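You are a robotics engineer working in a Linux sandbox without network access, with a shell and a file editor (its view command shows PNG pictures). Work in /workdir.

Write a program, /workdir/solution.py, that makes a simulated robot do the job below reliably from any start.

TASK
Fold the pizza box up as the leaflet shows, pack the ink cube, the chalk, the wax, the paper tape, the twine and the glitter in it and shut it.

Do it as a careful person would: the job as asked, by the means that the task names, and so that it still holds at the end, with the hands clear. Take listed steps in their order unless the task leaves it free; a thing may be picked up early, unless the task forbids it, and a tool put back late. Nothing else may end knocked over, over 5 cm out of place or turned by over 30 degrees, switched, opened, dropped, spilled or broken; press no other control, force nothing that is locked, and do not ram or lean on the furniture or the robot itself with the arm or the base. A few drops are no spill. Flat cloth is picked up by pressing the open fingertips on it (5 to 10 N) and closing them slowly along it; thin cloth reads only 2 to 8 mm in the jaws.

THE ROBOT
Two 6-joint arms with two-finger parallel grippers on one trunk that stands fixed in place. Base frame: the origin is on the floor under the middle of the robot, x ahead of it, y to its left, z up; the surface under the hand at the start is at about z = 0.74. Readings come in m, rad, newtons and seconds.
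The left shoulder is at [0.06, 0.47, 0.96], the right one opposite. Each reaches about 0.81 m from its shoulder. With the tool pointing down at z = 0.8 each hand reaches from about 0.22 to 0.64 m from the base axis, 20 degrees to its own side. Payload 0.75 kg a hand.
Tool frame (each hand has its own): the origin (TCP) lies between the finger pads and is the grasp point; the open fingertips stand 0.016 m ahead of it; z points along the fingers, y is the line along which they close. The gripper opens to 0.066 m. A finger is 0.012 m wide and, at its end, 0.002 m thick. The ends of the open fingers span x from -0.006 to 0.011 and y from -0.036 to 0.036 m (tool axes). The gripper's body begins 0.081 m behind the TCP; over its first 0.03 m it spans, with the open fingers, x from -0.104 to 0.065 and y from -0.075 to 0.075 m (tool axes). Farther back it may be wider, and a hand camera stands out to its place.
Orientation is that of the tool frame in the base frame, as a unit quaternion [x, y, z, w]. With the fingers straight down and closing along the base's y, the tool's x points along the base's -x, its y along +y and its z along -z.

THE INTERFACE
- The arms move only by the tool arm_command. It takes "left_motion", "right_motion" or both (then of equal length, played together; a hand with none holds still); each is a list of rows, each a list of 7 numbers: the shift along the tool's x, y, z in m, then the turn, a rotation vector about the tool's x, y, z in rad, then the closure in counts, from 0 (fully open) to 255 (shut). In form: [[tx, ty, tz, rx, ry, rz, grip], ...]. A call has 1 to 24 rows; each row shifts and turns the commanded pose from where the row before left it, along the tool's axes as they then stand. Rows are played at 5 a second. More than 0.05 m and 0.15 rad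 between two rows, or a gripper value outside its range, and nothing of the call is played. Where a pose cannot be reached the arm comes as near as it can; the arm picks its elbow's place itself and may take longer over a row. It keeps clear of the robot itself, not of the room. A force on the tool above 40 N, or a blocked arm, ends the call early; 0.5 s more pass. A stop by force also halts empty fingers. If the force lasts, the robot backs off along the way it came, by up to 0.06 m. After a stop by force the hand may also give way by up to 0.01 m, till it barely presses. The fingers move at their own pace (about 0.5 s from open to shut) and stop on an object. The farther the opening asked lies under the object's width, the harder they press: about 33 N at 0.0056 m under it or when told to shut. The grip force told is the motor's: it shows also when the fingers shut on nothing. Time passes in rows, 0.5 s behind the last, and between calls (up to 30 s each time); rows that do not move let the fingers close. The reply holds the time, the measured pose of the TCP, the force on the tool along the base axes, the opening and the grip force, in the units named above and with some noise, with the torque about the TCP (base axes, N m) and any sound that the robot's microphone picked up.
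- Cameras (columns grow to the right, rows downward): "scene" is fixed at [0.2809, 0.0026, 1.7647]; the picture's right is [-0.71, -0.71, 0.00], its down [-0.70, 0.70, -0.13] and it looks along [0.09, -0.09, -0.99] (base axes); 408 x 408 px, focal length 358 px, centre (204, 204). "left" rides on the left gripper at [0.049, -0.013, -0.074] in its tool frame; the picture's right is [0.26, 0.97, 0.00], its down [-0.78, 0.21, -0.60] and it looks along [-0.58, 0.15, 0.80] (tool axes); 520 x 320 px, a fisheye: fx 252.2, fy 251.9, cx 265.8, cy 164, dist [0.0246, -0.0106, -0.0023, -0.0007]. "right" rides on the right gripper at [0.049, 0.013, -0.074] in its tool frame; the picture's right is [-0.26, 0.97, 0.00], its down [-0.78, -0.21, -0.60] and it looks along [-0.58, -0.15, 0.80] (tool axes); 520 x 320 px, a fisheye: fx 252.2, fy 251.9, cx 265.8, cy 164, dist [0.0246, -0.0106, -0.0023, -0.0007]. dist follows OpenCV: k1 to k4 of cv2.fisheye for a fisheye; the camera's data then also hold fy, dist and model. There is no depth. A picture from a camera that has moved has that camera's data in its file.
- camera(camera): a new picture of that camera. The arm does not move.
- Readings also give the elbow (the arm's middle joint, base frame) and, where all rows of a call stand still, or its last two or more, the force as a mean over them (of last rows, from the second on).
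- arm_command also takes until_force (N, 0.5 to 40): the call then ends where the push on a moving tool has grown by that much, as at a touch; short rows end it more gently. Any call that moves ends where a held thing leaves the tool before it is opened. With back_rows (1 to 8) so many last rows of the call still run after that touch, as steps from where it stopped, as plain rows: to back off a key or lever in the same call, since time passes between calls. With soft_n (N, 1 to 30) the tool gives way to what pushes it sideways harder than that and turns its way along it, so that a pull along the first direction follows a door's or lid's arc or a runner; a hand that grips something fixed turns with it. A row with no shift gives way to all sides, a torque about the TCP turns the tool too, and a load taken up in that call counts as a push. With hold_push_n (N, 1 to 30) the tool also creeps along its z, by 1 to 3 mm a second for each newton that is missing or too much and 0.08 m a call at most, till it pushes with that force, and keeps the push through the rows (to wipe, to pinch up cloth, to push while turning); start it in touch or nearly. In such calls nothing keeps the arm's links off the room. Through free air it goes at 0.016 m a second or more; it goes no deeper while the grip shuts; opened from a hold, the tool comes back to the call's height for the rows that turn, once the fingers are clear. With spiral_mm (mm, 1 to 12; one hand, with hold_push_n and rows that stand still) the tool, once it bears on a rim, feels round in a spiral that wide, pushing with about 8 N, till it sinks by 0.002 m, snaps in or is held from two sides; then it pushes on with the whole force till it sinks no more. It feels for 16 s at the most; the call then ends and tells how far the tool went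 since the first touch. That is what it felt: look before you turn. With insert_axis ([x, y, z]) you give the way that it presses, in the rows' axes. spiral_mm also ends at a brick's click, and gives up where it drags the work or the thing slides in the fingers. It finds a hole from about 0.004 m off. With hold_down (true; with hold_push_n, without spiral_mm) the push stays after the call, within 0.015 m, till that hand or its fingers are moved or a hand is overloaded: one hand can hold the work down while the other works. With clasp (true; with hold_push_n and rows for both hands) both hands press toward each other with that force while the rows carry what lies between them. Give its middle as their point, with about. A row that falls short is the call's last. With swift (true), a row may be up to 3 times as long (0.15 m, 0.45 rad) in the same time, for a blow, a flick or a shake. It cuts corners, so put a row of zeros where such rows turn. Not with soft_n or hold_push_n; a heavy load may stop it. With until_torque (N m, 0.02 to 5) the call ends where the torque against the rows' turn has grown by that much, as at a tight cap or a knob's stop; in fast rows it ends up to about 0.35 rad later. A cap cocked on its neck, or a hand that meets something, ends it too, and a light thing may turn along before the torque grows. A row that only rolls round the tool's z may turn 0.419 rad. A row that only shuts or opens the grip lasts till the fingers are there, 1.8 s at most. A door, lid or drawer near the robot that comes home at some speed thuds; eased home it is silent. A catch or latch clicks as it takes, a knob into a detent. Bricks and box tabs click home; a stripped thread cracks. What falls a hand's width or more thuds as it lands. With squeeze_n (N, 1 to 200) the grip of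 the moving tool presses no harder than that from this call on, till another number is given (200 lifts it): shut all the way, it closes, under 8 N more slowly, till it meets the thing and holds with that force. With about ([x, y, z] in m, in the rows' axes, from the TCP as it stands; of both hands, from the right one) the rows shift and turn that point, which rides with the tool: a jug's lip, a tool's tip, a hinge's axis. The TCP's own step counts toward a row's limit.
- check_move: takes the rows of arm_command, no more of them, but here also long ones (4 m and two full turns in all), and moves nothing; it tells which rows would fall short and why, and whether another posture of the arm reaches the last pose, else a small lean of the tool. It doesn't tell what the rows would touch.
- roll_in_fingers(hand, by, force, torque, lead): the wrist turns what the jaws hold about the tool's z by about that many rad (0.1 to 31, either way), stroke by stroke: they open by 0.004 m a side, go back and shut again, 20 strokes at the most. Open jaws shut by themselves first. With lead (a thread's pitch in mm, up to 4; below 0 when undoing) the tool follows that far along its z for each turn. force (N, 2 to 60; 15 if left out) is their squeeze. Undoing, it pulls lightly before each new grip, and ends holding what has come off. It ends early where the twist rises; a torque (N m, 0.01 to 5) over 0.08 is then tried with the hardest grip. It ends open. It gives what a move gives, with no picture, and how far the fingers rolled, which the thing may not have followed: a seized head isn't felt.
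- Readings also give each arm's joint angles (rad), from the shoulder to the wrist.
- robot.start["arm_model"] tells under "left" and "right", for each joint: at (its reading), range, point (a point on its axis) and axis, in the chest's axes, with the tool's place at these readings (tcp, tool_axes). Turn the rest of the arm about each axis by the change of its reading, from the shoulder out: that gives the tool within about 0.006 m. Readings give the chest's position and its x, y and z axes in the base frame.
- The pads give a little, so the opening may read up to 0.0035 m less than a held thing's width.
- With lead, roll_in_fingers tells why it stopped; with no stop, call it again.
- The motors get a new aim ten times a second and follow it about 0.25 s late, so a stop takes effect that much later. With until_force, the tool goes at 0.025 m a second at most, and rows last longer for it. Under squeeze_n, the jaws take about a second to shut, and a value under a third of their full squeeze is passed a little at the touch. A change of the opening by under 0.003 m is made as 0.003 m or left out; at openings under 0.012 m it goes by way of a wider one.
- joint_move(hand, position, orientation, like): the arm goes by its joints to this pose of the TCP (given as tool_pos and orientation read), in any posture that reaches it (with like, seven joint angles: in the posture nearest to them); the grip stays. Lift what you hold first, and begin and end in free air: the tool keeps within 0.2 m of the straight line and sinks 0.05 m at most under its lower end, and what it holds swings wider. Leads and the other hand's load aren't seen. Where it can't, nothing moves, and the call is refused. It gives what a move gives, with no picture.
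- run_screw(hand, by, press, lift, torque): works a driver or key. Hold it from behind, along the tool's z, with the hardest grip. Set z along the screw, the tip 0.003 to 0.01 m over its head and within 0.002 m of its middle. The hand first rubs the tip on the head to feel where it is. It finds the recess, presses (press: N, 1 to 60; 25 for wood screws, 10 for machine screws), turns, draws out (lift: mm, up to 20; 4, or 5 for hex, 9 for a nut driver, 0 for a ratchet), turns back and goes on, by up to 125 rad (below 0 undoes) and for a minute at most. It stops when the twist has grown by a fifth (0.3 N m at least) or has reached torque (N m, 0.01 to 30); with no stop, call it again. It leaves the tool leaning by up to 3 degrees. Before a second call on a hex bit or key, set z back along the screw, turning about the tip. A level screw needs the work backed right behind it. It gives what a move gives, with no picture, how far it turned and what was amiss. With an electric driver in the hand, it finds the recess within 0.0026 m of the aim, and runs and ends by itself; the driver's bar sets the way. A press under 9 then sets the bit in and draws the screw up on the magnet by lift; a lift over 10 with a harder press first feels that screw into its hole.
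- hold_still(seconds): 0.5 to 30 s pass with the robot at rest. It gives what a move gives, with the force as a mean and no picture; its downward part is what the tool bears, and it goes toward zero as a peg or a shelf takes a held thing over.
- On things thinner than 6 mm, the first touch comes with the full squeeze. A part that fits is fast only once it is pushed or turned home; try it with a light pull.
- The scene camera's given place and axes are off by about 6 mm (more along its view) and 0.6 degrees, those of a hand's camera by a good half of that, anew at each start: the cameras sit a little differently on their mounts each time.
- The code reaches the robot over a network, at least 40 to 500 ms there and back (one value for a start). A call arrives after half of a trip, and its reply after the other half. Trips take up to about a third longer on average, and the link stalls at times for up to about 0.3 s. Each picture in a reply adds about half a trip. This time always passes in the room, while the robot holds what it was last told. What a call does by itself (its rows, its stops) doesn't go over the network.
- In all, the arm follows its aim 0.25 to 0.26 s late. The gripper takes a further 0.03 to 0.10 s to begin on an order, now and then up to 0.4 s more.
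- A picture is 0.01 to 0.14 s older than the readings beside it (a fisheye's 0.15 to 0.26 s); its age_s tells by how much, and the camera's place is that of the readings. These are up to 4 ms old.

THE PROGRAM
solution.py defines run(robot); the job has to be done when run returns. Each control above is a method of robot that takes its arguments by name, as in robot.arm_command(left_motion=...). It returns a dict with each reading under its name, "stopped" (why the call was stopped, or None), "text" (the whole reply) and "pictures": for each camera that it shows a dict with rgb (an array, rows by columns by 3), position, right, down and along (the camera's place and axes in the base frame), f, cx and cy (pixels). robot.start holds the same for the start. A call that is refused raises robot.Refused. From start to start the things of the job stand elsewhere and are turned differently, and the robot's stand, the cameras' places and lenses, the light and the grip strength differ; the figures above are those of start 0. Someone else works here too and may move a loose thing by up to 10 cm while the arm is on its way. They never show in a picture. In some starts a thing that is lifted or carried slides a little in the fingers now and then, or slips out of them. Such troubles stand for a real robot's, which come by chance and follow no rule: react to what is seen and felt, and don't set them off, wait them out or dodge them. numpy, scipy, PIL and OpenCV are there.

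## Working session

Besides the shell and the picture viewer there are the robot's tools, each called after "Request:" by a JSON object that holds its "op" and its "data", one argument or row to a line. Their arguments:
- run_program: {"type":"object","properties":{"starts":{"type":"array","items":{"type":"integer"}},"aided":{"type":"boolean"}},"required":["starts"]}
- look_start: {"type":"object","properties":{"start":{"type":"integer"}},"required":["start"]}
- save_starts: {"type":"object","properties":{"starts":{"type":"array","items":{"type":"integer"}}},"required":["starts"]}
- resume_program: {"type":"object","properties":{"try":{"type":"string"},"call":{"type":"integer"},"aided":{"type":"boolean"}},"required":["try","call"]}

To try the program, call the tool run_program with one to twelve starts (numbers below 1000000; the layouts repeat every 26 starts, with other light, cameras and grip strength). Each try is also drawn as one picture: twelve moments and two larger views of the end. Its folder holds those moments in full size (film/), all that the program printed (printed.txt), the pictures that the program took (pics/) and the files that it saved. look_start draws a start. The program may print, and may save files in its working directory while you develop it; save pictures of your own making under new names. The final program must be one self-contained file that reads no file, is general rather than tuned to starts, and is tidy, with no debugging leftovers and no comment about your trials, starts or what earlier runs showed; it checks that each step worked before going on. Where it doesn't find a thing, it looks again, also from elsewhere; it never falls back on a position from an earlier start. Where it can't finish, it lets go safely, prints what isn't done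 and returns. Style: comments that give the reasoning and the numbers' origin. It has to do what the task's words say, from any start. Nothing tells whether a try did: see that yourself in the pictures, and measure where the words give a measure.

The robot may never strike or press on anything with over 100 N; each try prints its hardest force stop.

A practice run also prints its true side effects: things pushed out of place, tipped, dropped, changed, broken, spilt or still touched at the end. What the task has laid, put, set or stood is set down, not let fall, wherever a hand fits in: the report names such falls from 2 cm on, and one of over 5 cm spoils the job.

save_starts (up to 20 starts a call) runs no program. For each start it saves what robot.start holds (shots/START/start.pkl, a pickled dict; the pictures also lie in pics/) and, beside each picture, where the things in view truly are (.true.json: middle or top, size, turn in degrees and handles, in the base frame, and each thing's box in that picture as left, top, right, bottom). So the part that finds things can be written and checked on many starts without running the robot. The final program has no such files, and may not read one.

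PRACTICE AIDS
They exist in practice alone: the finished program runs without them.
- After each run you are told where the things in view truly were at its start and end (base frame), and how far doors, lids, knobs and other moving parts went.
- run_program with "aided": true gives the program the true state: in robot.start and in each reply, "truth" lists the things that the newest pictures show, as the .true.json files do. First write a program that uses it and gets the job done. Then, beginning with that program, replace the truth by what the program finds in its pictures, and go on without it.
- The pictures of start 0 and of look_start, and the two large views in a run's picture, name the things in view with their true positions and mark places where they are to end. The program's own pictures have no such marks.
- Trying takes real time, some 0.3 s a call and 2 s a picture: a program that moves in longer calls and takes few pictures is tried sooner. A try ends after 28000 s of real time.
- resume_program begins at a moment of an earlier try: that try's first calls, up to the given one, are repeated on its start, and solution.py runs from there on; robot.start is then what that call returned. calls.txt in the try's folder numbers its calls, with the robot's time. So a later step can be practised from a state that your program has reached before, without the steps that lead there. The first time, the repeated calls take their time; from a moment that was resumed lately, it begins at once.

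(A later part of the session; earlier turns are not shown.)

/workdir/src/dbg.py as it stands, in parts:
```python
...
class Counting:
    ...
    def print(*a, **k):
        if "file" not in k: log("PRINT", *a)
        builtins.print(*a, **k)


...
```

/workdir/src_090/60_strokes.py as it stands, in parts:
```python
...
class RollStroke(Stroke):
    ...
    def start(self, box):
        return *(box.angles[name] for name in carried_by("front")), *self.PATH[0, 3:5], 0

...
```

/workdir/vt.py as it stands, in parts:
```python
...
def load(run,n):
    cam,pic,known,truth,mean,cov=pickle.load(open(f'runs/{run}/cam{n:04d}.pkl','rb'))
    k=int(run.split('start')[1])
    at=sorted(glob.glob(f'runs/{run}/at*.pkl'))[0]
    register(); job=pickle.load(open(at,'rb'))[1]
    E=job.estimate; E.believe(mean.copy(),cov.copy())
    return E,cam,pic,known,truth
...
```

```bash
cd /workdir && cat src/40_vision.py && cat cams.py && cat lay.py && ls runs/110_start57 runs/110_start57/* | head -50
```

```text
# ---------------------------------------------------------------- pictures

class View:
    """A camera's lens, place and axes (columns: right, down, along)."""

    def __init__(self, picture, position=None, axes=None):
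        self.picture = picture
        self.position = np.array(picture["position"]) if position is None else position
        self.axes = np.array([picture[k] for k in ("right", "down", "along")]).T if axes is None else axes

    def project(self, points):
        c, d = self.picture, (points - self.position) @ self.axes
        x, y, z = d[..., 0], d[..., 1], d[..., 2]
        if c.get("model") != "fisheye":
            return np.stack([c["cx"] + c["f"] * x / z, c["cy"] + c["f"] * y / z], -1)
        r = np.hypot(x, y) + 1e-12
        t = np.arctan2(r, z)
        t2, k = np.minimum(t * t, 2.5), c["dist"]
        scale = t * (1 + t2 * (k[0] + t2 * (k[1] + t2 * (k[2] + t2 * k[3])))) / r
        return np.stack([c["cx"] + c["f"] * scale * x, c["cy"] + c["fy"] * scale * y], -1)

    def moved(self, x):
        """The view shifted by x[:3] and turned about itself by x[3:] (base axes)."""
        return View(self.picture, self.position + x[:3], turn(x[3:]) @ self.axes)


def sample(image, uv):
    """The image between its pixels; 0 outside it."""
    uv = uv.astype(np.float32)
    if uv.ndim == 2:
        return sample(image, uv[:, None])[:, 0]
    return cv2.remap(image, uv[..., 0], uv[..., 1], cv2.INTER_LINEAR)


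def disc(radius):
    return cv2.getStructuringElement(cv2.MORPH_ELLIPSE, (2 * radius + 1, 2 * radius + 1))


class Colours:
    """What the finders need of a picture. The table, which is most of what is light in it and not burnt out, sets what
    counts as grey. `casts` gathers that over one camera's pictures, since a board may fill a single one."""

    def __init__(self, picture, casts):
        rgb = cv2.GaussianBlur(picture["rgb"].astype(np.float32), (0, 0), 0.7) + 4
        self.light = rgb.mean(-1)
        white = np.percentile(self.light, 90)
        cast = rgb / rgb[..., 1:2]
        plain = (self.light > 0.5 * white) & (cast[..., 0] * cast[..., 2] < 1.25) & (rgb.max(-1) < 253)
        if plain.any():
            casts.append(np.median(cast[plain], 0))
        self.rgb = np.float32(rgb / (np.median(casts, 0) if casts else 1))
        burnt = rgb > 255
        self.rgb = np.where(burnt, np.maximum(self.rgb, self.rgb[..., 1:2]), self.rgb)
        red, green, blue = self.rgb.transpose(2, 0, 1)
        # Pink card has more red and blue than green; table and wood do not. The ratio holds in light and shade, the
        # difference keeps a blurred edge in its place. The card reads 0.35, but only half of that with its red burnt out.
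        pink = np.log(red * blue / green ** 2)
        self.pink = np.where(burnt[..., 0] & ~burnt[..., 1], np.maximum(pink, np.minimum(2 * pink, 0.35)), pink)
        self.chroma = red + blue - 2 * green
        self.warm = np.log(red / blue)
        # The robot is dark and has no colour. So are the flutes in a cut edge and the shadow under it, but they form a
        # narrow strip, whereas all narrow parts of the robot lie near broad ones.
        dark = np.uint8((self.light < 0.4 * white) & (np.ptp(self.rgb, axis=-1) < 22))
        narrow, broad = (cv2.morphologyEx(dark, cv2.MORPH_OPEN, disc(radius)) for radius in (3, 8))
        robot = narrow & cv2.dilate(broad, disc(20))
        self.free = np.float32(1 - cv2.dilate(robot, disc(3), borderValue=1))


Edges = namedtuple("Edges", "points panels uv normal")


def expected_edges(view, box, colours, names=NAMES):
    """Rim points of these panels at which pink gives way to something else for two pixels or more, and which the robot
    does not hide: point of the blank, panel, pixel, and the normal that leads away from the pink."""
    pick = np.flatnonzero(np.isin(RIM_PANEL, [NAMES.index(name) for name in names]))
    places = box.place(RIM_POINTS[pick], RIM_PANEL[pick])
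    seen = sample(colours.free, view.project(places)) > 0.9
    pick, places = pick[seen], places[seen]
    ways = box.place(RIM_POINTS[pick] + RIM_WAYS[pick] * MM, RIM_PANEL[pick]) - places
    rays = places - view.position
    across = np.cross(rays, ways)
    across *= np.linalg.norm(rays, axis=1)[:, None] / np.linalg.norm(across, axis=1)[:, None] / view.picture["f"]
    across[box.shows_pink(view.position, rays + 0.3 * across)] *= -1
    for pixels in (-0.3, 0.3, -2, 2):
        keep = box.shows_pink(view.position, rays + pixels * across) == (pixels < 0)
        pick, rays, ways, across = pick[keep], rays[keep], ways[keep], across[keep]
    uv, ahead, aside = (view.project(view.position + rays + step) for step in (0, ways, across))
    normal = (ahead - uv)[:, ::-1] * [1, -1]
    normal *= (np.sign((normal * (aside - uv)).sum(1)) / np.linalg.norm(normal, axis=1))[:, None]
    return Edges(RIM_POINTS[pick], RIM_PANEL[pick], uv, normal)


def best_peak(score, slope, steps):
    """Per row, the step of the best-scored peak of the slope, refined by a parabola; and whether there is one."""
    score = score.copy()
    score[:, 1:-1] *= (slope[:, 1:-1] >= slope[:, :-2]) & (slope[:, 1:-1] >= slope[:, 2:])
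    score[:, [0, -1]] = 0
    rows, j = np.arange(len(score)), np.clip(score.argmax(1), 1, len(steps) - 2)
    a, b, c = slope[rows, j - 1], slope[rows, j], slope[rows, j + 1]
    return steps[j] + 0.5 * np.clip(0.5 * (a - c) / (a - 2 * b + c - 1e-6), -1, 1), score[rows, j] > 0


def card_edges(colours, edges, reach):
    """How far along each normal, within so many pixels, pink gives way to something that is not the robot."""
    if not len(edges.uv):
        return np.zeros(0), np.zeros(0, bool)
    steps = np.arange(-reach - 2.5, reach + 2.51, 0.5)
    line = edges.uv[:, None] + steps[None, :, None] * edges.normal[:, None]
    chroma, pink, free = (sample(m, line) for m in (colours.chroma, colours.pink, colours.free))
    slope = chroma[:, 3:-7] - chroma[:, 7:-3]
    beyond = np.minimum(pink[:, 8:-2], pink[:, 10:])
    good = (pink[:, :-10] > 0.22) & (beyond < 0.55 * pink[:, :-10]) & (slope > 6) & (free[:, 5:-5] > 0.9)
    return best_peak(good * slope / (1 + (steps[5:-5] / reach) ** 2), slope, steps[5:-5])


def _finger_rim():
    """Points and directions on the outline of the open fingers' last 2 cm as their camera sees it (tool frame)."""
    a, b = np.array([8.7, 33, 16]), np.array([-1.7, 33, 16])
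    points, ways = [], []
    for p, q, count in ((a + [2.35, 13.9, -20], a, 8), (a, b, 6), (b, b + [-6.95, 1.83, -20], 8)):
        for s in np.linspace(0.18, 0.82, count):
            points += [(p + (q - p) * s) * MM * [1, side, 1] for side in (1, -1)]
            ways += [unit(q - p) * [side, 1, side] for side in (1, -1)]
    return np.array(points), np.array(ways)


FINGER_POINTS, FINGER_WAYS = _finger_rim()


def finger_edges(colours, view, reach):
    """Where the dark fingers end in a view that is given in the tool frame: pixel, normal, found."""
    uv = view.project(FINGER_POINTS)
    way = view.project(FINGER_POINTS + FINGER_WAYS * MM) - uv
    normal = np.c_[-way[:, 1], way[:, 0]] / np.linalg.norm(way, axis=1)[:, None]
    steps = np.arange(-reach - 2, reach + 2.01, 0.5)
    light = sample(colours.light, uv[:, None] + steps[None, :, None] * normal[:, None])
    slope = light[:, 6:-2] - light[:, 2:-6]
    shift, found = best_peak(slope * (slope > 15) * (light[:, :-8] < 80), slope, steps[4:-4])
    return uv + shift[:, None] * normal, normal, found


def mount(side):
    """Place and axes of a hand's camera in the tool frame, as the robot's description gives them."""
    along = unit([-0.5765, side * 0.1523, 0.8028])
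    down = unit(np.cross(along, [side * 0.2554, 0.9668, 0.0]))
    return np.array([48.5, -side * 12.8, -74.0]) * MM, np.array([np.cross(down, along), down, along]).T
import json,glob,re,numpy as np
seen={}
for f in glob.glob("runs/*/pics/000_scene.json")+glob.glob("shots/*/pics/000_scene.json"):
    m=re.search(r"start(\d+)|shots/(\d+)",f); s=int(m[1] or m[2])
    j=json.load(open(f)); seen[s]=j
print(len(seen))
for s in sorted(seen):
    j=seen[s]
    if j["along"][2]>-0.9 or j["f"]<290: print(s, s%26, np.round(j["position"],2), np.round(j["along"],2), round(j["f"]), j.get("cx"), j.get("model",""))
import json,glob,pickle,time,sys,numpy as np
exec(''.join(open(f).read() for f in sorted(glob.glob('/workdir/src/[0-9]*.py'))+['/workdir/src/dbg.py']))
def layout(i):
    T={}
    for f in glob.glob(f'/workdir/shots/{i}/**/*.true.json',recursive=True):
        j=json.load(open(f)); j=j if isinstance(j,list) else j.get('things',j)
        for t in j: T[t['name']]=t
    b=T['pizza box']
    box=Box(np.array([*b['centre'][:2],0.7415]),about(UP,wrap(b['yaw']+90)),{n:0 for n in CREASES})
    return box,T,pickle.load(open(f'/workdir/shots/{i}/start.pkl','rb'))
class Dummy:
    def __init__(s,start): s.start=start
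def shop(i,cls):
    box,T,s=layout(i)
    W=cls(Dummy(s)); E=W.estimate
    E.mean[E.POSE]=[*box.origin[:2],np.radians(box.yaw)]
    for trio in (THINGS[:3],THINGS[3:]):
        c=np.array([T[t.name]['centre'] for t in trio]); d=max((a-b for a in c for b in c),key=np.linalg.norm)
        tb=[t for k,t in T.items() if k.endswith('board') and np.linalg.norm(np.array(t['centre'])-c.mean(0))<0.05]
        mid,yaw=(np.array(tb[0]['centre']),tb[0]['yaw']+90) if tb else (c.mean(0),bearing(d))
        W.boards.append(np.array([*mid[:2],0.748])+rectangle(0.24,0.085)@about(UP,yaw).T)
        for t in trio: W.loose[t]=Sighting(1,np.array([*T[t.name]['centre'][:2],0.748]),T[t.name]['yaw'])
    pic=s['pictures']['scene']; C=Colours(pic,[]); v=View(pic)
    move,*_=find_box(v,C,box,[-2,0,2]); v=v.moved(np.array([-move[0],-move[1],0,0,0,0]))
    W.leaflet=find_leaflet(v,C,box_outlines(box)+W.boards)
    return W
def why(arm, aims, obstacles):
    postures, room = arm.solve(aims)
    own = np.array([hand_points(aim) for aim in aims]); x, z = own[..., 0], own[..., 2]
    return "room %.0f plate %.0f table %.0f"%(room*1000, 1000*np.maximum(x - PLATE_X, z - PLATE_Z).min(), 1000*(z[:, -len(BODY_POINTS):].min() - TABLE_Z)), [round(1000*min(hand_gap(a,p) for a in aims)) for p in [PLATE_EDGE]+[o.points for o in obstacles]]

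# old checkpoints hold things with other fields; offline tools use a cast per run and camera
_CASTS={}
def casts_for(run,cam):
    if run not in _CASTS:
        _CASTS[run]={"left":[],"right":[],"scene":[]}
        for f in sorted(glob.glob(f'/workdir/runs/{run}/cam*.pkl'))[::3]:
            c,pic=pickle.load(open(f,'rb'))[:2]; Colours(pic,_CASTS[run][c])
    return list(_CASTS[run][cam])
runs/110_start57/at0000.pkl
runs/110_start57/calls.txt
runs/110_start57/cam0003.pkl
runs/110_start57/cam0004.pkl
runs/110_start57/cam0005.pkl
runs/110_start57/cam0006.pkl
runs/110_start57/cam0007.pkl
runs/110_start57/cam0008.pkl
runs/110_start57/cam0009.pkl
runs/110_start57/cam0010.pkl
runs/110_start57/cam0011.pkl
runs/110_start57/cam0012.pkl
runs/110_start57/cam0013.pkl
runs/110_start57/cam0014.pkl
runs/110_start57/film.png
runs/110_start57/log.txt
runs/110_start57/printed.txt
runs/110_start57/solution.py

runs/110_start57:
at0000.pkl
calls.txt
cam0003.pkl
cam0004.pkl
cam0005.pkl
cam0006.pkl
cam0007.pkl
cam0008.pkl
cam0009.pkl
cam0010.pkl
cam0011.pkl
cam0012.pkl
cam0013.pkl
cam0014.pkl
film
film.png
log.txt
pics
printed.txt
solution.py

runs/110_start57/film:
00_0s.png
01_5s.png
02_6s.png
03_7s.png
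04_8s.png
05_9s.png
06_9s.png
07_10s.png
```

```bash
cd /workdir && cat src/45_estimate.py && cat src/25_hull.py
```

```text
# ---------------------------------------------------------------- the estimate

class Estimate:
    """One Gaussian belief about all that is not known exactly: each arm's joint offsets, each camera's error, the
    pose of the box and its crease angles. Every picture refines all of it by the edges of the card."""

    JOINT = {"left": slice(0, 6), "right": slice(6, 12)}
    CAMERA = {"left": slice(12, 18), "right": slice(18, 24), "scene": slice(24, 30)}
    POSE = slice(30, 33)                 # x, y, yaw
    ANGLES = slice(33, 33 + len(CREASES))

    def __init__(self, arms):
        self.arms = arms
        self.mean = np.zeros(self.ANGLES.stop)
        self.mean[self.POSE] = 0.35, 0, 0
        # The spreads of joints and cameras follow the robot's description.
        joints, hand_camera = [0.015] * 3 + [0.04] * 3, [0.0035] * 3 + [0.005] * 3
        self.cov = np.diag(np.array(2 * joints + 2 * hand_camera + [0.008] * 3 + [0.011] * 3
                                    + [0.1, 0.1, 0.5] + [0.005] * len(CREASES)) ** 2)

    def box(self, mean=None):
        mean = self.mean if mean is None else mean
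        x, y, yaw = mean[self.POSE]
        return Box(np.array([x, y, TABLE_Z + CARD / 2]), turn(UP * yaw), dict(zip(CREASES, np.degrees(mean[self.ANGLES]))))

    def expect(self, angles, spread):
        """Forget the angles of some creases and believe these, give or take so many degrees."""
        for crease, degrees in angles.items():
            i = self.ANGLES.start + CREASES.index(crease)
            self.mean[i] = np.radians(degrees)
            self.cov[i, :] = self.cov[:, i] = 0
            self.cov[i, i] = np.radians(spread) ** 2

    def loosen(self, shift, yaw, move=(0, 0, 0)):
        """The box has made this move, give or take so much (m, degrees)."""
        self.mean[self.POSE] += [*move[:2], np.radians(move[2])]
        self.cov[self.POSE, self.POSE] += np.diag([shift, shift, np.radians(yaw)]) ** 2

    @contextmanager
    def supposing(self, move):
        """For the while, believe that the box has made this move."""
        before = self.mean.copy()
        self.loosen(0, 0, move)
        yield
        self.mean = before

    def unsettle(self, creases, degrees):
        """These creases may have turned by about so much."""
        for crease in creases:
            i = self.ANGLES.start + CREASES.index(crease)
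            self.cov[i, i] += np.radians(degrees) ** 2

    def drift(self, arm):
        """The joints' offsets change a little with the posture, and bent creases creep."""
        part = self.JOINT[arm.name]
        self.cov[part, part] += np.eye(6) * 0.001 ** 2
        self.unsettle(self.bent(), 0.5)

    def bent(self):
        return [name for name, degrees in self.box().angles.items() if degrees > 5]

    def view(self, camera, picture, mean=None, q=None):
        """The camera as it truly lay; for a hand's camera q are the joint readings (else found from the picture)."""
        mean = self.mean if mean is None else mean
        error = mean[self.CAMERA[camera]]
        if camera == "scene":
            return View(picture).moved(error)
        arm = self.arms[camera]
        q = self.joints_at(camera, picture) if q is None else q
        position, axes = mount(arm.side)
        p, R, _, _ = arm.chain.links(q + mean[self.JOINT[camera]], position + error[:3])
        return View(picture, p, R @ turn(error[3:]) @ axes)

    def joints_at(self, camera, picture):
        arm, given = self.arms[camera], View(picture)
        position, axes = mount(arm.side)
        tool = Rotation.from_matrix(given.axes @ axes.T).as_matrix()
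        return arm.chain.solve(given.position + tool @ (TIP - position), tool)[0]

    def believe(self, mean, cov):
        self.mean, self.cov = mean, cov
        for name, arm in self.arms.items():
            arm.offset = mean[self.JOINT[name]].copy()

    def see_fingers(self, camera, picture, colours):
        """Refine a hand camera's place on its mount by where it shows the wide open fingers."""
        part, mean = self.CAMERA[camera], self.mean.copy()
        position, axes = mount(self.arms[camera].side)

        def view(error):
            return View(picture, position + error[:3], turn(error[3:]) @ axes)

        def residual(error):
            return ((view(error).project(FINGER_POINTS) - target) * normal).sum(1)[found]

        for reach in (24, 14, 8, 5, 3):
            target, normal, found = finger_edges(colours, view(mean[part]), reach)
            for _ in range(3):
                r = residual(mean[part])
                J = np.zeros((len(r), len(mean)))
                J[:, part] = np.transpose([residual(mean[part] + 1e-5 * e) - r for e in np.eye(6)]) / 1e-5
                mean, cov = gauss_newton(self.mean, self.cov, mean, r, J, max(0.6, reach / 5))
        if (np.abs(r) < 1).sum() > 0.6 * len(found):
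            self.believe(mean, cov)

    def fit(self, camera, picture, colours, reach, names=NAMES):
        """The belief that best fits the edges of these panels in a picture, searched for within so many pixels at
        first: mean, covariance, the view, and the share of the expected edge points that were found."""
        size = len(self.mean)
        q = None if camera == "scene" else self.joints_at(camera, picture)
        # Six more unknowns hold for this picture alone: play in the joints moves the camera a little.
        play = np.repeat([0.0005, 0.002], 3) * (0.2 if camera == "scene" else 1.0)
        prior, prior_cov = np.r_[self.mean, np.zeros(6)], np.diag(np.r_[np.zeros(size), play ** 2])
        prior_cov[:size, :size] = self.cov
        mean, cov, nudges = prior, prior_cov, np.eye(size + 6) * 1e-5
        of_view = np.r_[self.CAMERA[camera], self.JOINT.get(camera, slice(0, 0)), size:size + 6]

        def view(m):
            return self.view(camera, picture, m, q).moved(m[size:])

        def residual(seen_from, places):
            return ((seen_from.project(places) - target) * normal).sum(1)

        for reach in np.round(np.geomspace(reach, 2.5, int(np.log(reach) * 2.2))):
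            edges = expected_edges(view(mean), self.box(mean), colours, names)
            shift, found = card_edges(colours, edges, reach)
            if found.sum() < 12:
                return self.mean, self.cov, view(prior), 0.0
            points, panels, uv, normal = (part[found] for part in edges)
            target = uv + shift[found, None] * normal
            seen_from, places = view(mean), self.box(mean).place(points, panels)
            r, J = residual(seen_from, places), np.zeros((len(points), size + 6))
            for i in of_view:
                J[:, i] = (residual(view(mean + nudges[i]), places) - r) / 1e-5
            for i in range(self.POSE.start, size):
                J[:, i] = (residual(seen_from, self.box(mean + nudges[i]).place(points, panels)) - r) / 1e-5
            for _ in range(3):
                mean, cov = gauss_newton(prior, prior_cov, mean, r, J, max(0.6, reach / 5))
                r = residual(view(mean), self.box(mean).place(points, panels))
        return mean[:size], cov[:size, :size], view(mean), (np.abs(r) < 1.5).sum() / len(found)


def gauss_newton(prior, prior_cov, mean, residual, J, noise):
    """One step toward the best fit. Far residuals count little; neighbours on an edge count as a third each."""
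    weight = 1 / (1 + (residual / noise) ** 2) / noise ** 2 / 3
    information = np.linalg.inv(prior_cov)
    cov = np.linalg.inv(information + J.T @ (J * weight[:, None]))
    return mean - cov @ (J.T @ (weight * residual) + information @ (mean - prior)), (cov + cov.T) / 2


def edge_score(view, box, colours, names):
    """The edge points of these panels that are found where the box would show them, less a third of the rest."""
    _, found = card_edges(colours, expected_edges(view, box, colours, names), 3)
    return found.sum() - (~found).sum() / 3


def lid_misfits(view, box, colours):
    """How many points of the lid show the wrong colour, pink for the label's white or the other way round."""
    points = box.on("lid", INSIDES["lid"])
    uv = view.project(points)
    wrong = (sample(colours.pink, uv) > 0.17) != box.shows_pink(view.position, points - view.position)
    return wrong[sample(colours.free, uv) > 0.9].sum()


def some(choices, count):
    """No more than so many of the choices, evenly picked."""
    return [choices[i] for i in np.unique(np.linspace(0, len(choices) - 1, count).astype(int))] if choices else []


def states(ranges):
    """All combinations of the angles that some creases may have."""
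    return [dict(zip(ranges, angles)) for angles in product(*ranges.values())]


# ---------------------------------------------------------------- room

# The gripper's outline (mm; h is the height behind the fingertips), felt out with check_move at the base plate.
FINGER_H = np.array([0.0, 16, 36, 56, 66, 90]) * MM
FINGER_THICK = np.array([2.0, 8.5, 16.5, 24, 25.5, 28.5]) * MM
FINGER_FRONT = np.array([5.2, 8.5, 11.5, 17.5, 24.5, 28.5]) * MM
FINGER_BACK = np.array([5.2, 10.5, 18, 25.5, 29, 30]) * MM
# Rail, motor and wrist, hand camera, and the block on the tool's back: lowest and highest corner (x, y, h).
BODY = np.array([[(-32, -75, 92), (32, 75, 130)], [(-36, -36, 100), (36, 36, 250)],
                 [(25, -28, 88), (62, 28, 135)], [(-119, -26, 110), (-30, 26, 175)]]) * MM
BODY_POINTS = np.vstack([block(low, high, 0.035) for low, high in BODY])
FOREARM = 0.04
# The base plate overhangs the table; the robot refuses to come nearer to it than this.
PLATE_X, PLATE_Z = 0.176, 0.837
PLATE_EDGE = np.array([(PLATE_X, y, PLATE_Z) for y in np.arange(-0.5, 0.5, 0.008)])
FLIP = np.array([1, 1, -1])


@lru_cache(maxsize=200)
def finger_points(width, height=FINGER_H[-1], count=10):
    """Points on the fingers' edges up to this height behind their tips (tool axes, from the middle of the tips)."""
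    h = np.linspace(0, height, count)
    xs = (np.interp(h, FINGER_H, FINGER_FRONT), -np.interp(h, FINGER_H, FINGER_BACK))
    ys = (width / 2 + 0 * h, width / 2 + np.interp(h, FINGER_H, FINGER_THICK))
    return np.vstack([np.c_[x, side * y, -h] for x, y, side in product(xs, ys, (1, -1))])


def hand_points(aim):
    return aim.p + np.vstack([finger_points(aim.width), BODY_POINTS * FLIP]) @ aim.R.T


def arm_points(arm, aims):
    """Points on the hand and the forearm at these aims."""
    joints = arm.chain.links(arm.solve(aims)[0])[2]
    ring = np.vstack([np.eye(3), -np.eye(3)]) * FOREARM
    forearm = [j[4] + (j[2] - j[4]) * s + ring for j in joints for s in np.linspace(0, 0.6, 6)]
    return np.vstack([hand_points(aim) for aim in aims] + forearm)


def hand_gap(aim, points):
    """About how far the nearest of the points stays from the hand; below 0 inside it."""
    local = (points - aim.p) @ aim.R * FLIP
    x, y, h = local.T
    local = local[(np.abs(x + 0.03) < 0.125) & (np.abs(y) < 0.11) & (np.abs(h - 0.125) < 0.16)].T
    if not local.size:
        return 0.035
    x, y, h = local[0], np.abs(local[1]) - aim.width / 2, local[2]
    finger = np.max([x - np.interp(h, FINGER_H, FINGER_FRONT), -x - np.interp(h, FINGER_H, FINGER_BACK),
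                     -y, y - np.interp(h, FINGER_H, FINGER_THICK), -h, h - FINGER_H[-1]], 0)
    body = np.maximum(BODY[:, 0, :, None] - local, local - BODY[:, 1, :, None]).max(1)
    return min(finger.min(), body.min(), 0.035)


NO_ROOM = 3.0


def tight(share):
    """The cost of having only this share of the room that is wanted: up to 1, and beyond all limits with none."""
    return np.maximum(0.0, 1 - share) ** 2 + 2 * NO_ROOM * (share < 0)


def overtaxed(lag):
    return tight((1.6 * LAG - lag) / (0.7 * LAG))


def crowding(arm, aims, obstacles, limit=np.inf):
    """How tight it gets for an arm along the aims: 0 with all the room it wants, NO_ROOM or more where it would touch
    or not reach. The reckoning ends early once the limit is passed."""
    postures, room = arm.solve(aims)
    if room < 0:
        return np.inf
    own = np.array([hand_points(aim) for aim in aims])
    cost = tight(room / 0.015) + tight((own[:, -len(BODY_POINTS):, 2].min() - TABLE_Z) / 0.02)
    cost += overtaxed(max((arm.chain.lag(aim.p, aim.push) for aim in aims if aim.push is not None), default=0))
    for obstacle in obstacles:
        if cost < limit:
            cost += obstacle.cost(aims, own)
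    if cost < limit:
        joints = arm.chain.links(postures)[2]
        cost += sum(obstacle.forearm_cost(joints[:, 4], joints[:, 2]) for obstacle in obstacles)
    if cost < limit and (own[..., ::2] - [PLATE_X, PLATE_Z]).max(-1).min() < 0.07:
        # The robot keeps its commands clear of itself: off the true pose by the joints' offsets and by any push.
        told = postures - arm.offset + [arm.chain.give(q, aim.push) for q, aim in zip(postures, aims)]
        told = np.vstack([np.linspace(a, b, int(np.abs(b - a).max() / 0.15) + 1, endpoint=False) for a, b in zip(told, told[1:])] + [told[-1]])
        told = [Aim(p, R, max(aim.width for aim in aims)) for p, R in zip(*arm.chain.links(told)[:2])]
        cost += tight(min(min(hand_gap(aim, PLATE_EDGE), np.max(hand_points(aim)[:, ::2] - [PLATE_X, PLATE_Z], 1).min())
                          for aim in told) / 0.008)
    return cost


class Obstacle:
    """Points that a hand and its forearm are to stay clear of: by `wanted` if they can, and by `least` at any rate."""

    def __init__(self, points, wanted, least=0.0, weight=1):
        self.points, self.wanted, self.least, self.weight = points, wanted, least, weight
        self.low, self.high = points.min(0, initial=np.inf) - wanted, points.max(0, initial=-np.inf) + wanted
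        self.tall = points[points[:, 2] > TABLE_Z + 0.06][::3]

    def allowing(self, aim):
        """The same for a hand that has to get away from this aim, however near it is."""
        return Obstacle(self.points, self.wanted, min(self.least, hand_gap(aim, self.points) - 0.002))

    def price(self, gap):
        return self.weight * tight((gap - self.least) / (self.wanted - self.least))

    def cost(self, aims, own):
        """For a hand at these aims, where it has the points `own`."""
        near = ((own.max(1) > self.low) & (own.min(1) < self.high)).all(1)
        return self.price(min((hand_gap(aim, self.points) for aim, look in zip(aims, near) if look), default=np.inf))

    def forearm_cost(self, wrists, elbows):
        to, bone = self.tall[:, None] - wrists, elbows - wrists
        along = np.clip((to * bone).sum(-1) / (bone * bone).sum(-1), 0, 1)
        return self.price(np.linalg.norm(to - along[..., None] * bone, axis=-1).min(initial=np.inf) - FOREARM)


def arm_obstacle(arm, aims):
    return Obstacle(arm_points(arm, aims), 0.028, 0.005)


def roomiest(arm, options, obstacles, limit=NO_ROOM):
    """The total cost and the aims of the best of some pairs (price, aims); no aims if none stays under the limit."""
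    return (cheapest(options, lambda aims, left: crowding(arm, aims, obstacles, left), 1, limit) + [(np.inf, None)])[0]


def cheapest(options, cost, count=1, limit=NO_ROOM):
    """The best few (total, option) of pairs (price, option), where cost(option, limit) >= 0 adds to the price."""
    best = []
    for price, option in sorted(options, key=lambda pair: pair[0]):
        if price >= limit:
            break
        total = price + cost(option, limit - price)
        if total < limit:
            best = sorted(best + [(total, option)], key=lambda pair: pair[0])[:count]
            limit = best[-1][0] if len(best) == count else limit
    return best
```

```bash
cd /workdir && python3 cams.py && cat > /tmp/c.py <<'E'
import json,glob,re,numpy as np
seen={}
for f in glob.glob("runs/*/pics/000_scene.json")+glob.glob("shots/*/pics/000_scene.json"):
    m=re.search(r"start(\d+)|shots/(\d+)",f); s=int(m[1] or m[2])
    seen[s]=json.load(open(f))
P=np.array([seen[s]['position'] for s in seen]); F=np.array([seen[s]['f'] for s in seen])
print(np.percentile(P,[0,2,10,50,90,98,100],axis=0).round(2)); print(np.percentile(F,[0,2,10,50,90,98,100]))
E
python3 /tmp/c.py; ls runs/110_start57/pics; cat src/20_arm.py | sed -n 1,184p
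```

```text
155
38 12 [ 0.11 -0.17  1.72] [ 0.36  0.3  -0.89] 314 204.0 
57 5 [-0.39  1.55  2.14] [ 0.35 -0.73 -0.59] 560 204.0 
1000 12 [ 0.15 -0.21  1.73] [ 0.29  0.33 -0.9 ] 326 204.0 
1004 16 [0.14 0.31 1.89] [ 0.23 -0.42 -0.88] 451 204.0 
1039 25 [0.22 1.12 1.3 ] [ 0.15 -0.91 -0.39] 560 204.0 
1056 16 [-0.07  0.38  2.2 ] [ 0.32 -0.36 -0.88] 560 204.0 
1068 2 [-0.16  0.45  1.41] [ 0.59 -0.52 -0.62] 377 204.0 
1078 12 [ 0.11 -0.14  1.73] [ 0.35  0.26 -0.9 ] 312 204.0 
[[-0.39 -0.48  1.3 ]
 [-0.07 -0.37  1.68]
 [ 0.05 -0.28  1.7 ]
 [ 0.21 -0.12  1.74]
 [ 0.31  0.15  2.05]
 [ 0.37  0.37  2.09]
 [ 0.38  1.55  2.2 ]]
[298.8   309.544 326.62  361.2   536.58  560.5   560.5  ]
000_left.json
000_left.png
000_right.json
000_right.png
000_scene.json
000_scene.png
003_scene.json
003_scene.png
004_scene.json
004_scene.png
005_scene.json
005_scene.png
006_scene.json
006_scene.png
007_scene.json
007_scene.png
008_scene.json
008_scene.png
009_scene.json
009_scene.png
010_scene.json
010_scene.png
011_scene.json
011_scene.png
012_scene.json
012_scene.png
013_scene.json
013_scene.png
014_scene.json
014_scene.png


# ---------------------------------------------------------------- arms

TIP = np.array([3.5, 0.0, 16.0]) * MM    # middle of the fingertips' edge in the tool frame
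OPEN = 0.066
JOINTS = [0, 1, 3, 4, 5, 6]              # the third of the seven readings is a joint that does not exist
# The servo stops short of its aim by its friction and hangs below it by the arm's weight. Both were fitted to steps
# in free air: rad, and rad for each N m of weight, with three masses (kg) at the elbow, the wrist and the gripper.
MASSES = np.array([0.6, 0.8, 1.0])
FRICTION = np.array([2.4, 2.5, 4.0, 3.4, 4.0, 3.3]) * 1e-3
FRICTION_BY_WEIGHT = np.array([0.0, 1.2, 0.8, 0.0, 0.0, 0.0]) * 1e-3
SAG_BY_WEIGHT = np.array([0.0, 2.1, 1.65, 0.0, 0.0, 0.0]) * 1e-3
STIFFNESS = np.array([74.0, 265.0, 285.0, 51.0, 130.0, 15.0])   # N m/rad, from pushes on the table
LAG = 0.067                              # m; from about 0.075 m behind its command an arm counts as blocked

# Where the middle of the fingertips is to be, the tool's axes, the opening, and the force (N) to push with there.
Aim = namedtuple("Aim", "p R width push", defaults=[None])


class Chain:
    """Kinematics of one arm, from the model that the robot gives: a turret, two links and a ball wrist."""

    def __init__(self, model, chest, chest_axes):
        frame = np.array(chest_axes).T
        self.low, self.high = np.array(model["range"])[JOINTS].T + [[0.12], [-0.12]]     # pushes need some of the range
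        self.low[4] = 0.2                                          # a straight wrist would spin
        self.points = np.array(model["point"])[JOINTS] @ frame.T + chest
        self.axes = np.array([frame @ unit(a) for a in np.array(model["axis"])[JOINTS]])
        self.tcp = frame @ model["tcp"] + chest
        self.tool = frame @ Rotation.from_matrix(np.array(model["tool_axes"]).T).as_matrix()
        self.tcp, self.tool, self.points, self.axes = self.links(-np.array(model["at"])[JOINTS], np.zeros(3))
        self.shoulder, elbow, wrist = self.points[[1, 2, 4]]
        self.wrist_in_tool = self.tool.T @ (wrist - self.tcp) - TIP
        self.down = -np.sign(self.axes[0, 2]) * self.axes[0]
        self.ahead = np.cross(self.down, self.axes[1])
        # The two links as complex numbers in the arm's plane: real part outward, imaginary part downward.
        plane = self.ahead + 1j * self.down
        self.upper, self.fore = (elbow - self.shoulder) @ plane, (wrist - elbow) @ plane
        self.span = abs(self.upper) + abs(self.fore) - 0.008       # the robot will not stretch the arm fully

    def links(self, q, point=TIP):
        """For joint angles (..., 6): a point of the tool, the tool's axes, and each joint's point and axis."""
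        R, t, points, axes = np.broadcast_to(np.eye(3), q.shape[:-1] + (3, 3)), 0.0, [], []
        for i in range(6):
            points.append(R @ self.points[i] + t)
            axes.append(R @ self.axes[i])
            R = R @ turns(self.axes[i], q[..., i])
            t = points[i] - R @ self.points[i]
        tool = R @ self.tool
        return R @ self.tcp + t + tool @ point, tool, np.stack(points, -2), np.stack(axes, -2)

    def jacobian(self, q, point=TIP):
        p, _, points, axes = self.links(q, point)
        return np.cross(axes, p - points).T

    def give(self, q, push):
        """How far the soft joints yield when the fingertips push with a force, or with as much of it as they may."""
        if push is None:
            return np.zeros(6)
        J = self.jacobian(q)
        most = LAG / np.maximum(0.6, np.linalg.norm(J, axis=0))
        return np.clip(J.T @ push / STIFFNESS, -most, most)

    def lag(self, p, push):
        """How far the turret, by far the softest joint, would let the fingertips at p fall behind under a push."""
        lever = p - self.shoulder
        return np.abs(np.cross(lever, push)[..., 2]) / STIFFNESS[0] * np.maximum(0.6, np.linalg.norm(lever[..., :2], axis=-1))

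    def weight(self, q):
        """The torque of the arm's own weight on each joint."""
        p, R, points, axes = self.links(q)
        masses = np.array([points[2], points[4], p - 0.14 * R[:, 2]])
        carried = np.arange(6) < np.array([[2], [4], [6]])
        return -9.8 * MASSES @ (np.cross(axes, masses[:, None] - points)[..., 2] * carried)

    def solve(self, p, R):
        """Joint angles, elbow up and wrist bent down, for poses of the fingertips; and the room (m; 1 rad counts as
        0.1 m) that is left to the arm's reach, its joint limits and the straight wrist."""
        wrist = p + R @ self.wrist_in_tool - self.shoulder
        ahead, aside = wrist @ self.ahead, wrist @ np.cross(self.axes[0], self.ahead)
        target = np.hypot(ahead, aside) + 1j * (wrist @ self.down)
        a, b = abs(self.upper), abs(self.fore)
        bend = np.arccos(np.clip((abs(target) ** 2 - a * a - b * b) / (2 * a * b), -1, 1))
        q1, q3 = np.arctan2(aside, ahead), bend - np.angle(self.fore / self.upper)
        q2 = np.angle(target / (self.upper + self.fore * np.exp(1j * q3)))
        arm = turns(self.axes[0], q1) @ turns(self.axes[1], q2 + q3)
        basis = np.array([np.cross(self.axes[4], self.axes[3]), self.axes[4], self.axes[3]])
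        M = basis @ np.swapaxes(arm, -1, -2) @ R @ self.tool.T @ basis.T
        q = np.stack([q1, q2, q3, np.arctan2(M[..., 1, 2], M[..., 0, 2]), np.arccos(np.clip(M[..., 2, 2], -1, 1)),
                      np.arctan2(M[..., 2, 1], -M[..., 2, 0]) * np.sign(self.axes[5] @ self.axes[3])], -1)
        return q, np.minimum(self.span - abs(target), 0.1 * np.minimum(q - self.low, self.high - q).min(-1))


class Arm:
    """One arm. Poses are those of the fingertips, as they truly lie."""

    def __init__(self, name, start):
        self.name = name
        self.side, self.mark = (1, "+") if name == "left" else (-1, "-")
        self.chain = Chain(start["arm_model"][name], start["chest position"], start["chest axes"])
        self.offset = np.zeros(6)              # true joint angles minus their readings
        self.width = OPEN
        self.read(start)
        self.restart(self.q)

    def restart(self, q):
        self.wanted = q.copy()                 # the readings that the last aim asks for
        self.way = np.zeros(6)                 # which way each joint last moved
        self.command = self.drive(None)        # joint angles of the pose that the robot was last told
        self.in_step = False                   # whether those are known exactly

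    def set_out(self, aim):
        """Take the next aim as a step from this one, so that the friction is made up for in that direction."""
        self.wanted, self.way = self.solve([aim])[0][0] - self.offset, np.zeros(6)

    def drive(self, push):
        """The command that holds the wanted angles against weight and friction and pushes with a force."""
        weight = self.chain.weight(self.wanted)
        command = self.wanted - SAG_BY_WEIGHT * weight + self.way * (FRICTION + FRICTION_BY_WEIGHT * np.abs(weight))
        return command + self.chain.give(self.wanted, push)

    def read(self, reply):
        q = np.array(reply[self.name + "_joint angles"])[JOINTS]
        # The joint readings are rounded to 1 mrad; the position reading is finer.
        at, J = self.chain.links(q, np.zeros(3))[0], self.chain.jacobian(q, np.zeros(3))
        self.q = q + J.T @ np.linalg.solve(J @ J.T + 0.02 * np.eye(3), reply[self.name + "_tool_pos"] - at)
        self.opening = reply[self.name + "_opening"]
        self.force = np.array(reply[self.name + "_wrist_force"])

    @property
    def now(self):
        return Aim(*self.chain.links(self.q + self.offset)[:2], self.opening)

    @property
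    def goal(self):
        return Aim(*self.chain.links(self.wanted + self.offset)[:2], self.width)

    def solve(self, aims):
        """Joint angles for a list of aims and the least room that they leave."""
        q, room = self.chain.solve(np.array([a.p for a in aims]), np.array([a.R for a in aims]))
        flips = len(q) > 1 and np.abs(np.diff(q, axis=0)).max() > 3.0       # a joint would pass its stop
        return q, -1.0 if flips else room.min()

    def risen(self, aim, height):
        """An aim that much higher, drawn in and with the wrist turned as far as it takes to leave the arm some room."""
        chain, up = self.chain, raised(aim, max(0, height))
        wrist = up.p + up.R @ chain.wrist_in_tool - chain.shoulder
        up = up._replace(p=up.p - unit(wrist) * max(0, np.linalg.norm(wrist) - chain.span + 0.004))
        q = np.unwrap(self.solve([aim, up])[0], axis=0)[1]
        return Aim(*chain.links(np.clip(q, chain.low + 0.04, chain.high - 0.04))[:2], aim.width)

    def run_on(self, aim):
        """Where the hand gets to if what it pushes against gives way."""
        q = self.solve([aim])[0][0]
        return Aim(*self.chain.links(q + self.chain.give(q, aim.push))[:2], aim.width)

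    def commands(self, aims):
        """Joint commands and openings that make the soft joints follow the aims and push as they ask. The fingers
        obey about one row sooner than the arm, so they are told one row later."""
        if aims[0].p is None:                  # stay, and only change the push
            return [(self.drive(aim.push), self.width) for aim in aims]
        postures, room = self.solve(aims)
        if room < -0.007:
            raise Failed(f"the {self.name} hand cannot reach {np.round(aims[-1].p, 3)}")
        there, out = self.wanted, []
        for q, aim in zip(postures, aims):
            self.wanted = q - self.offset
            moves = np.abs(self.wanted - there) > 0.001
            self.way = np.where(moves, np.sign(self.wanted - there), self.way)
            there = np.where(moves, self.wanted, there)
            out.append((self.drive(aim.push), self.width))
            self.width = aim.width
        return out if out[-1][1] == self.width else out + [(out[-1][0], self.width)]

    def step(self, command):
        """The shift and turn, in the tool's axes, from the last command to this one."""
        p, R, _, _ = self.chain.links(np.array([self.command, command]), np.zeros(3))
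        return R[0].T @ (p[1] - p[0]), turn_of(R[0].T @ R[1])

    def row(self, command, width):
        shift, rotation = self.step(command)
        self.command = command
        return [*map(float, shift), *map(float, rotation), int(round(255 * np.clip(1 - width / OPEN, 0, 1)))]
```

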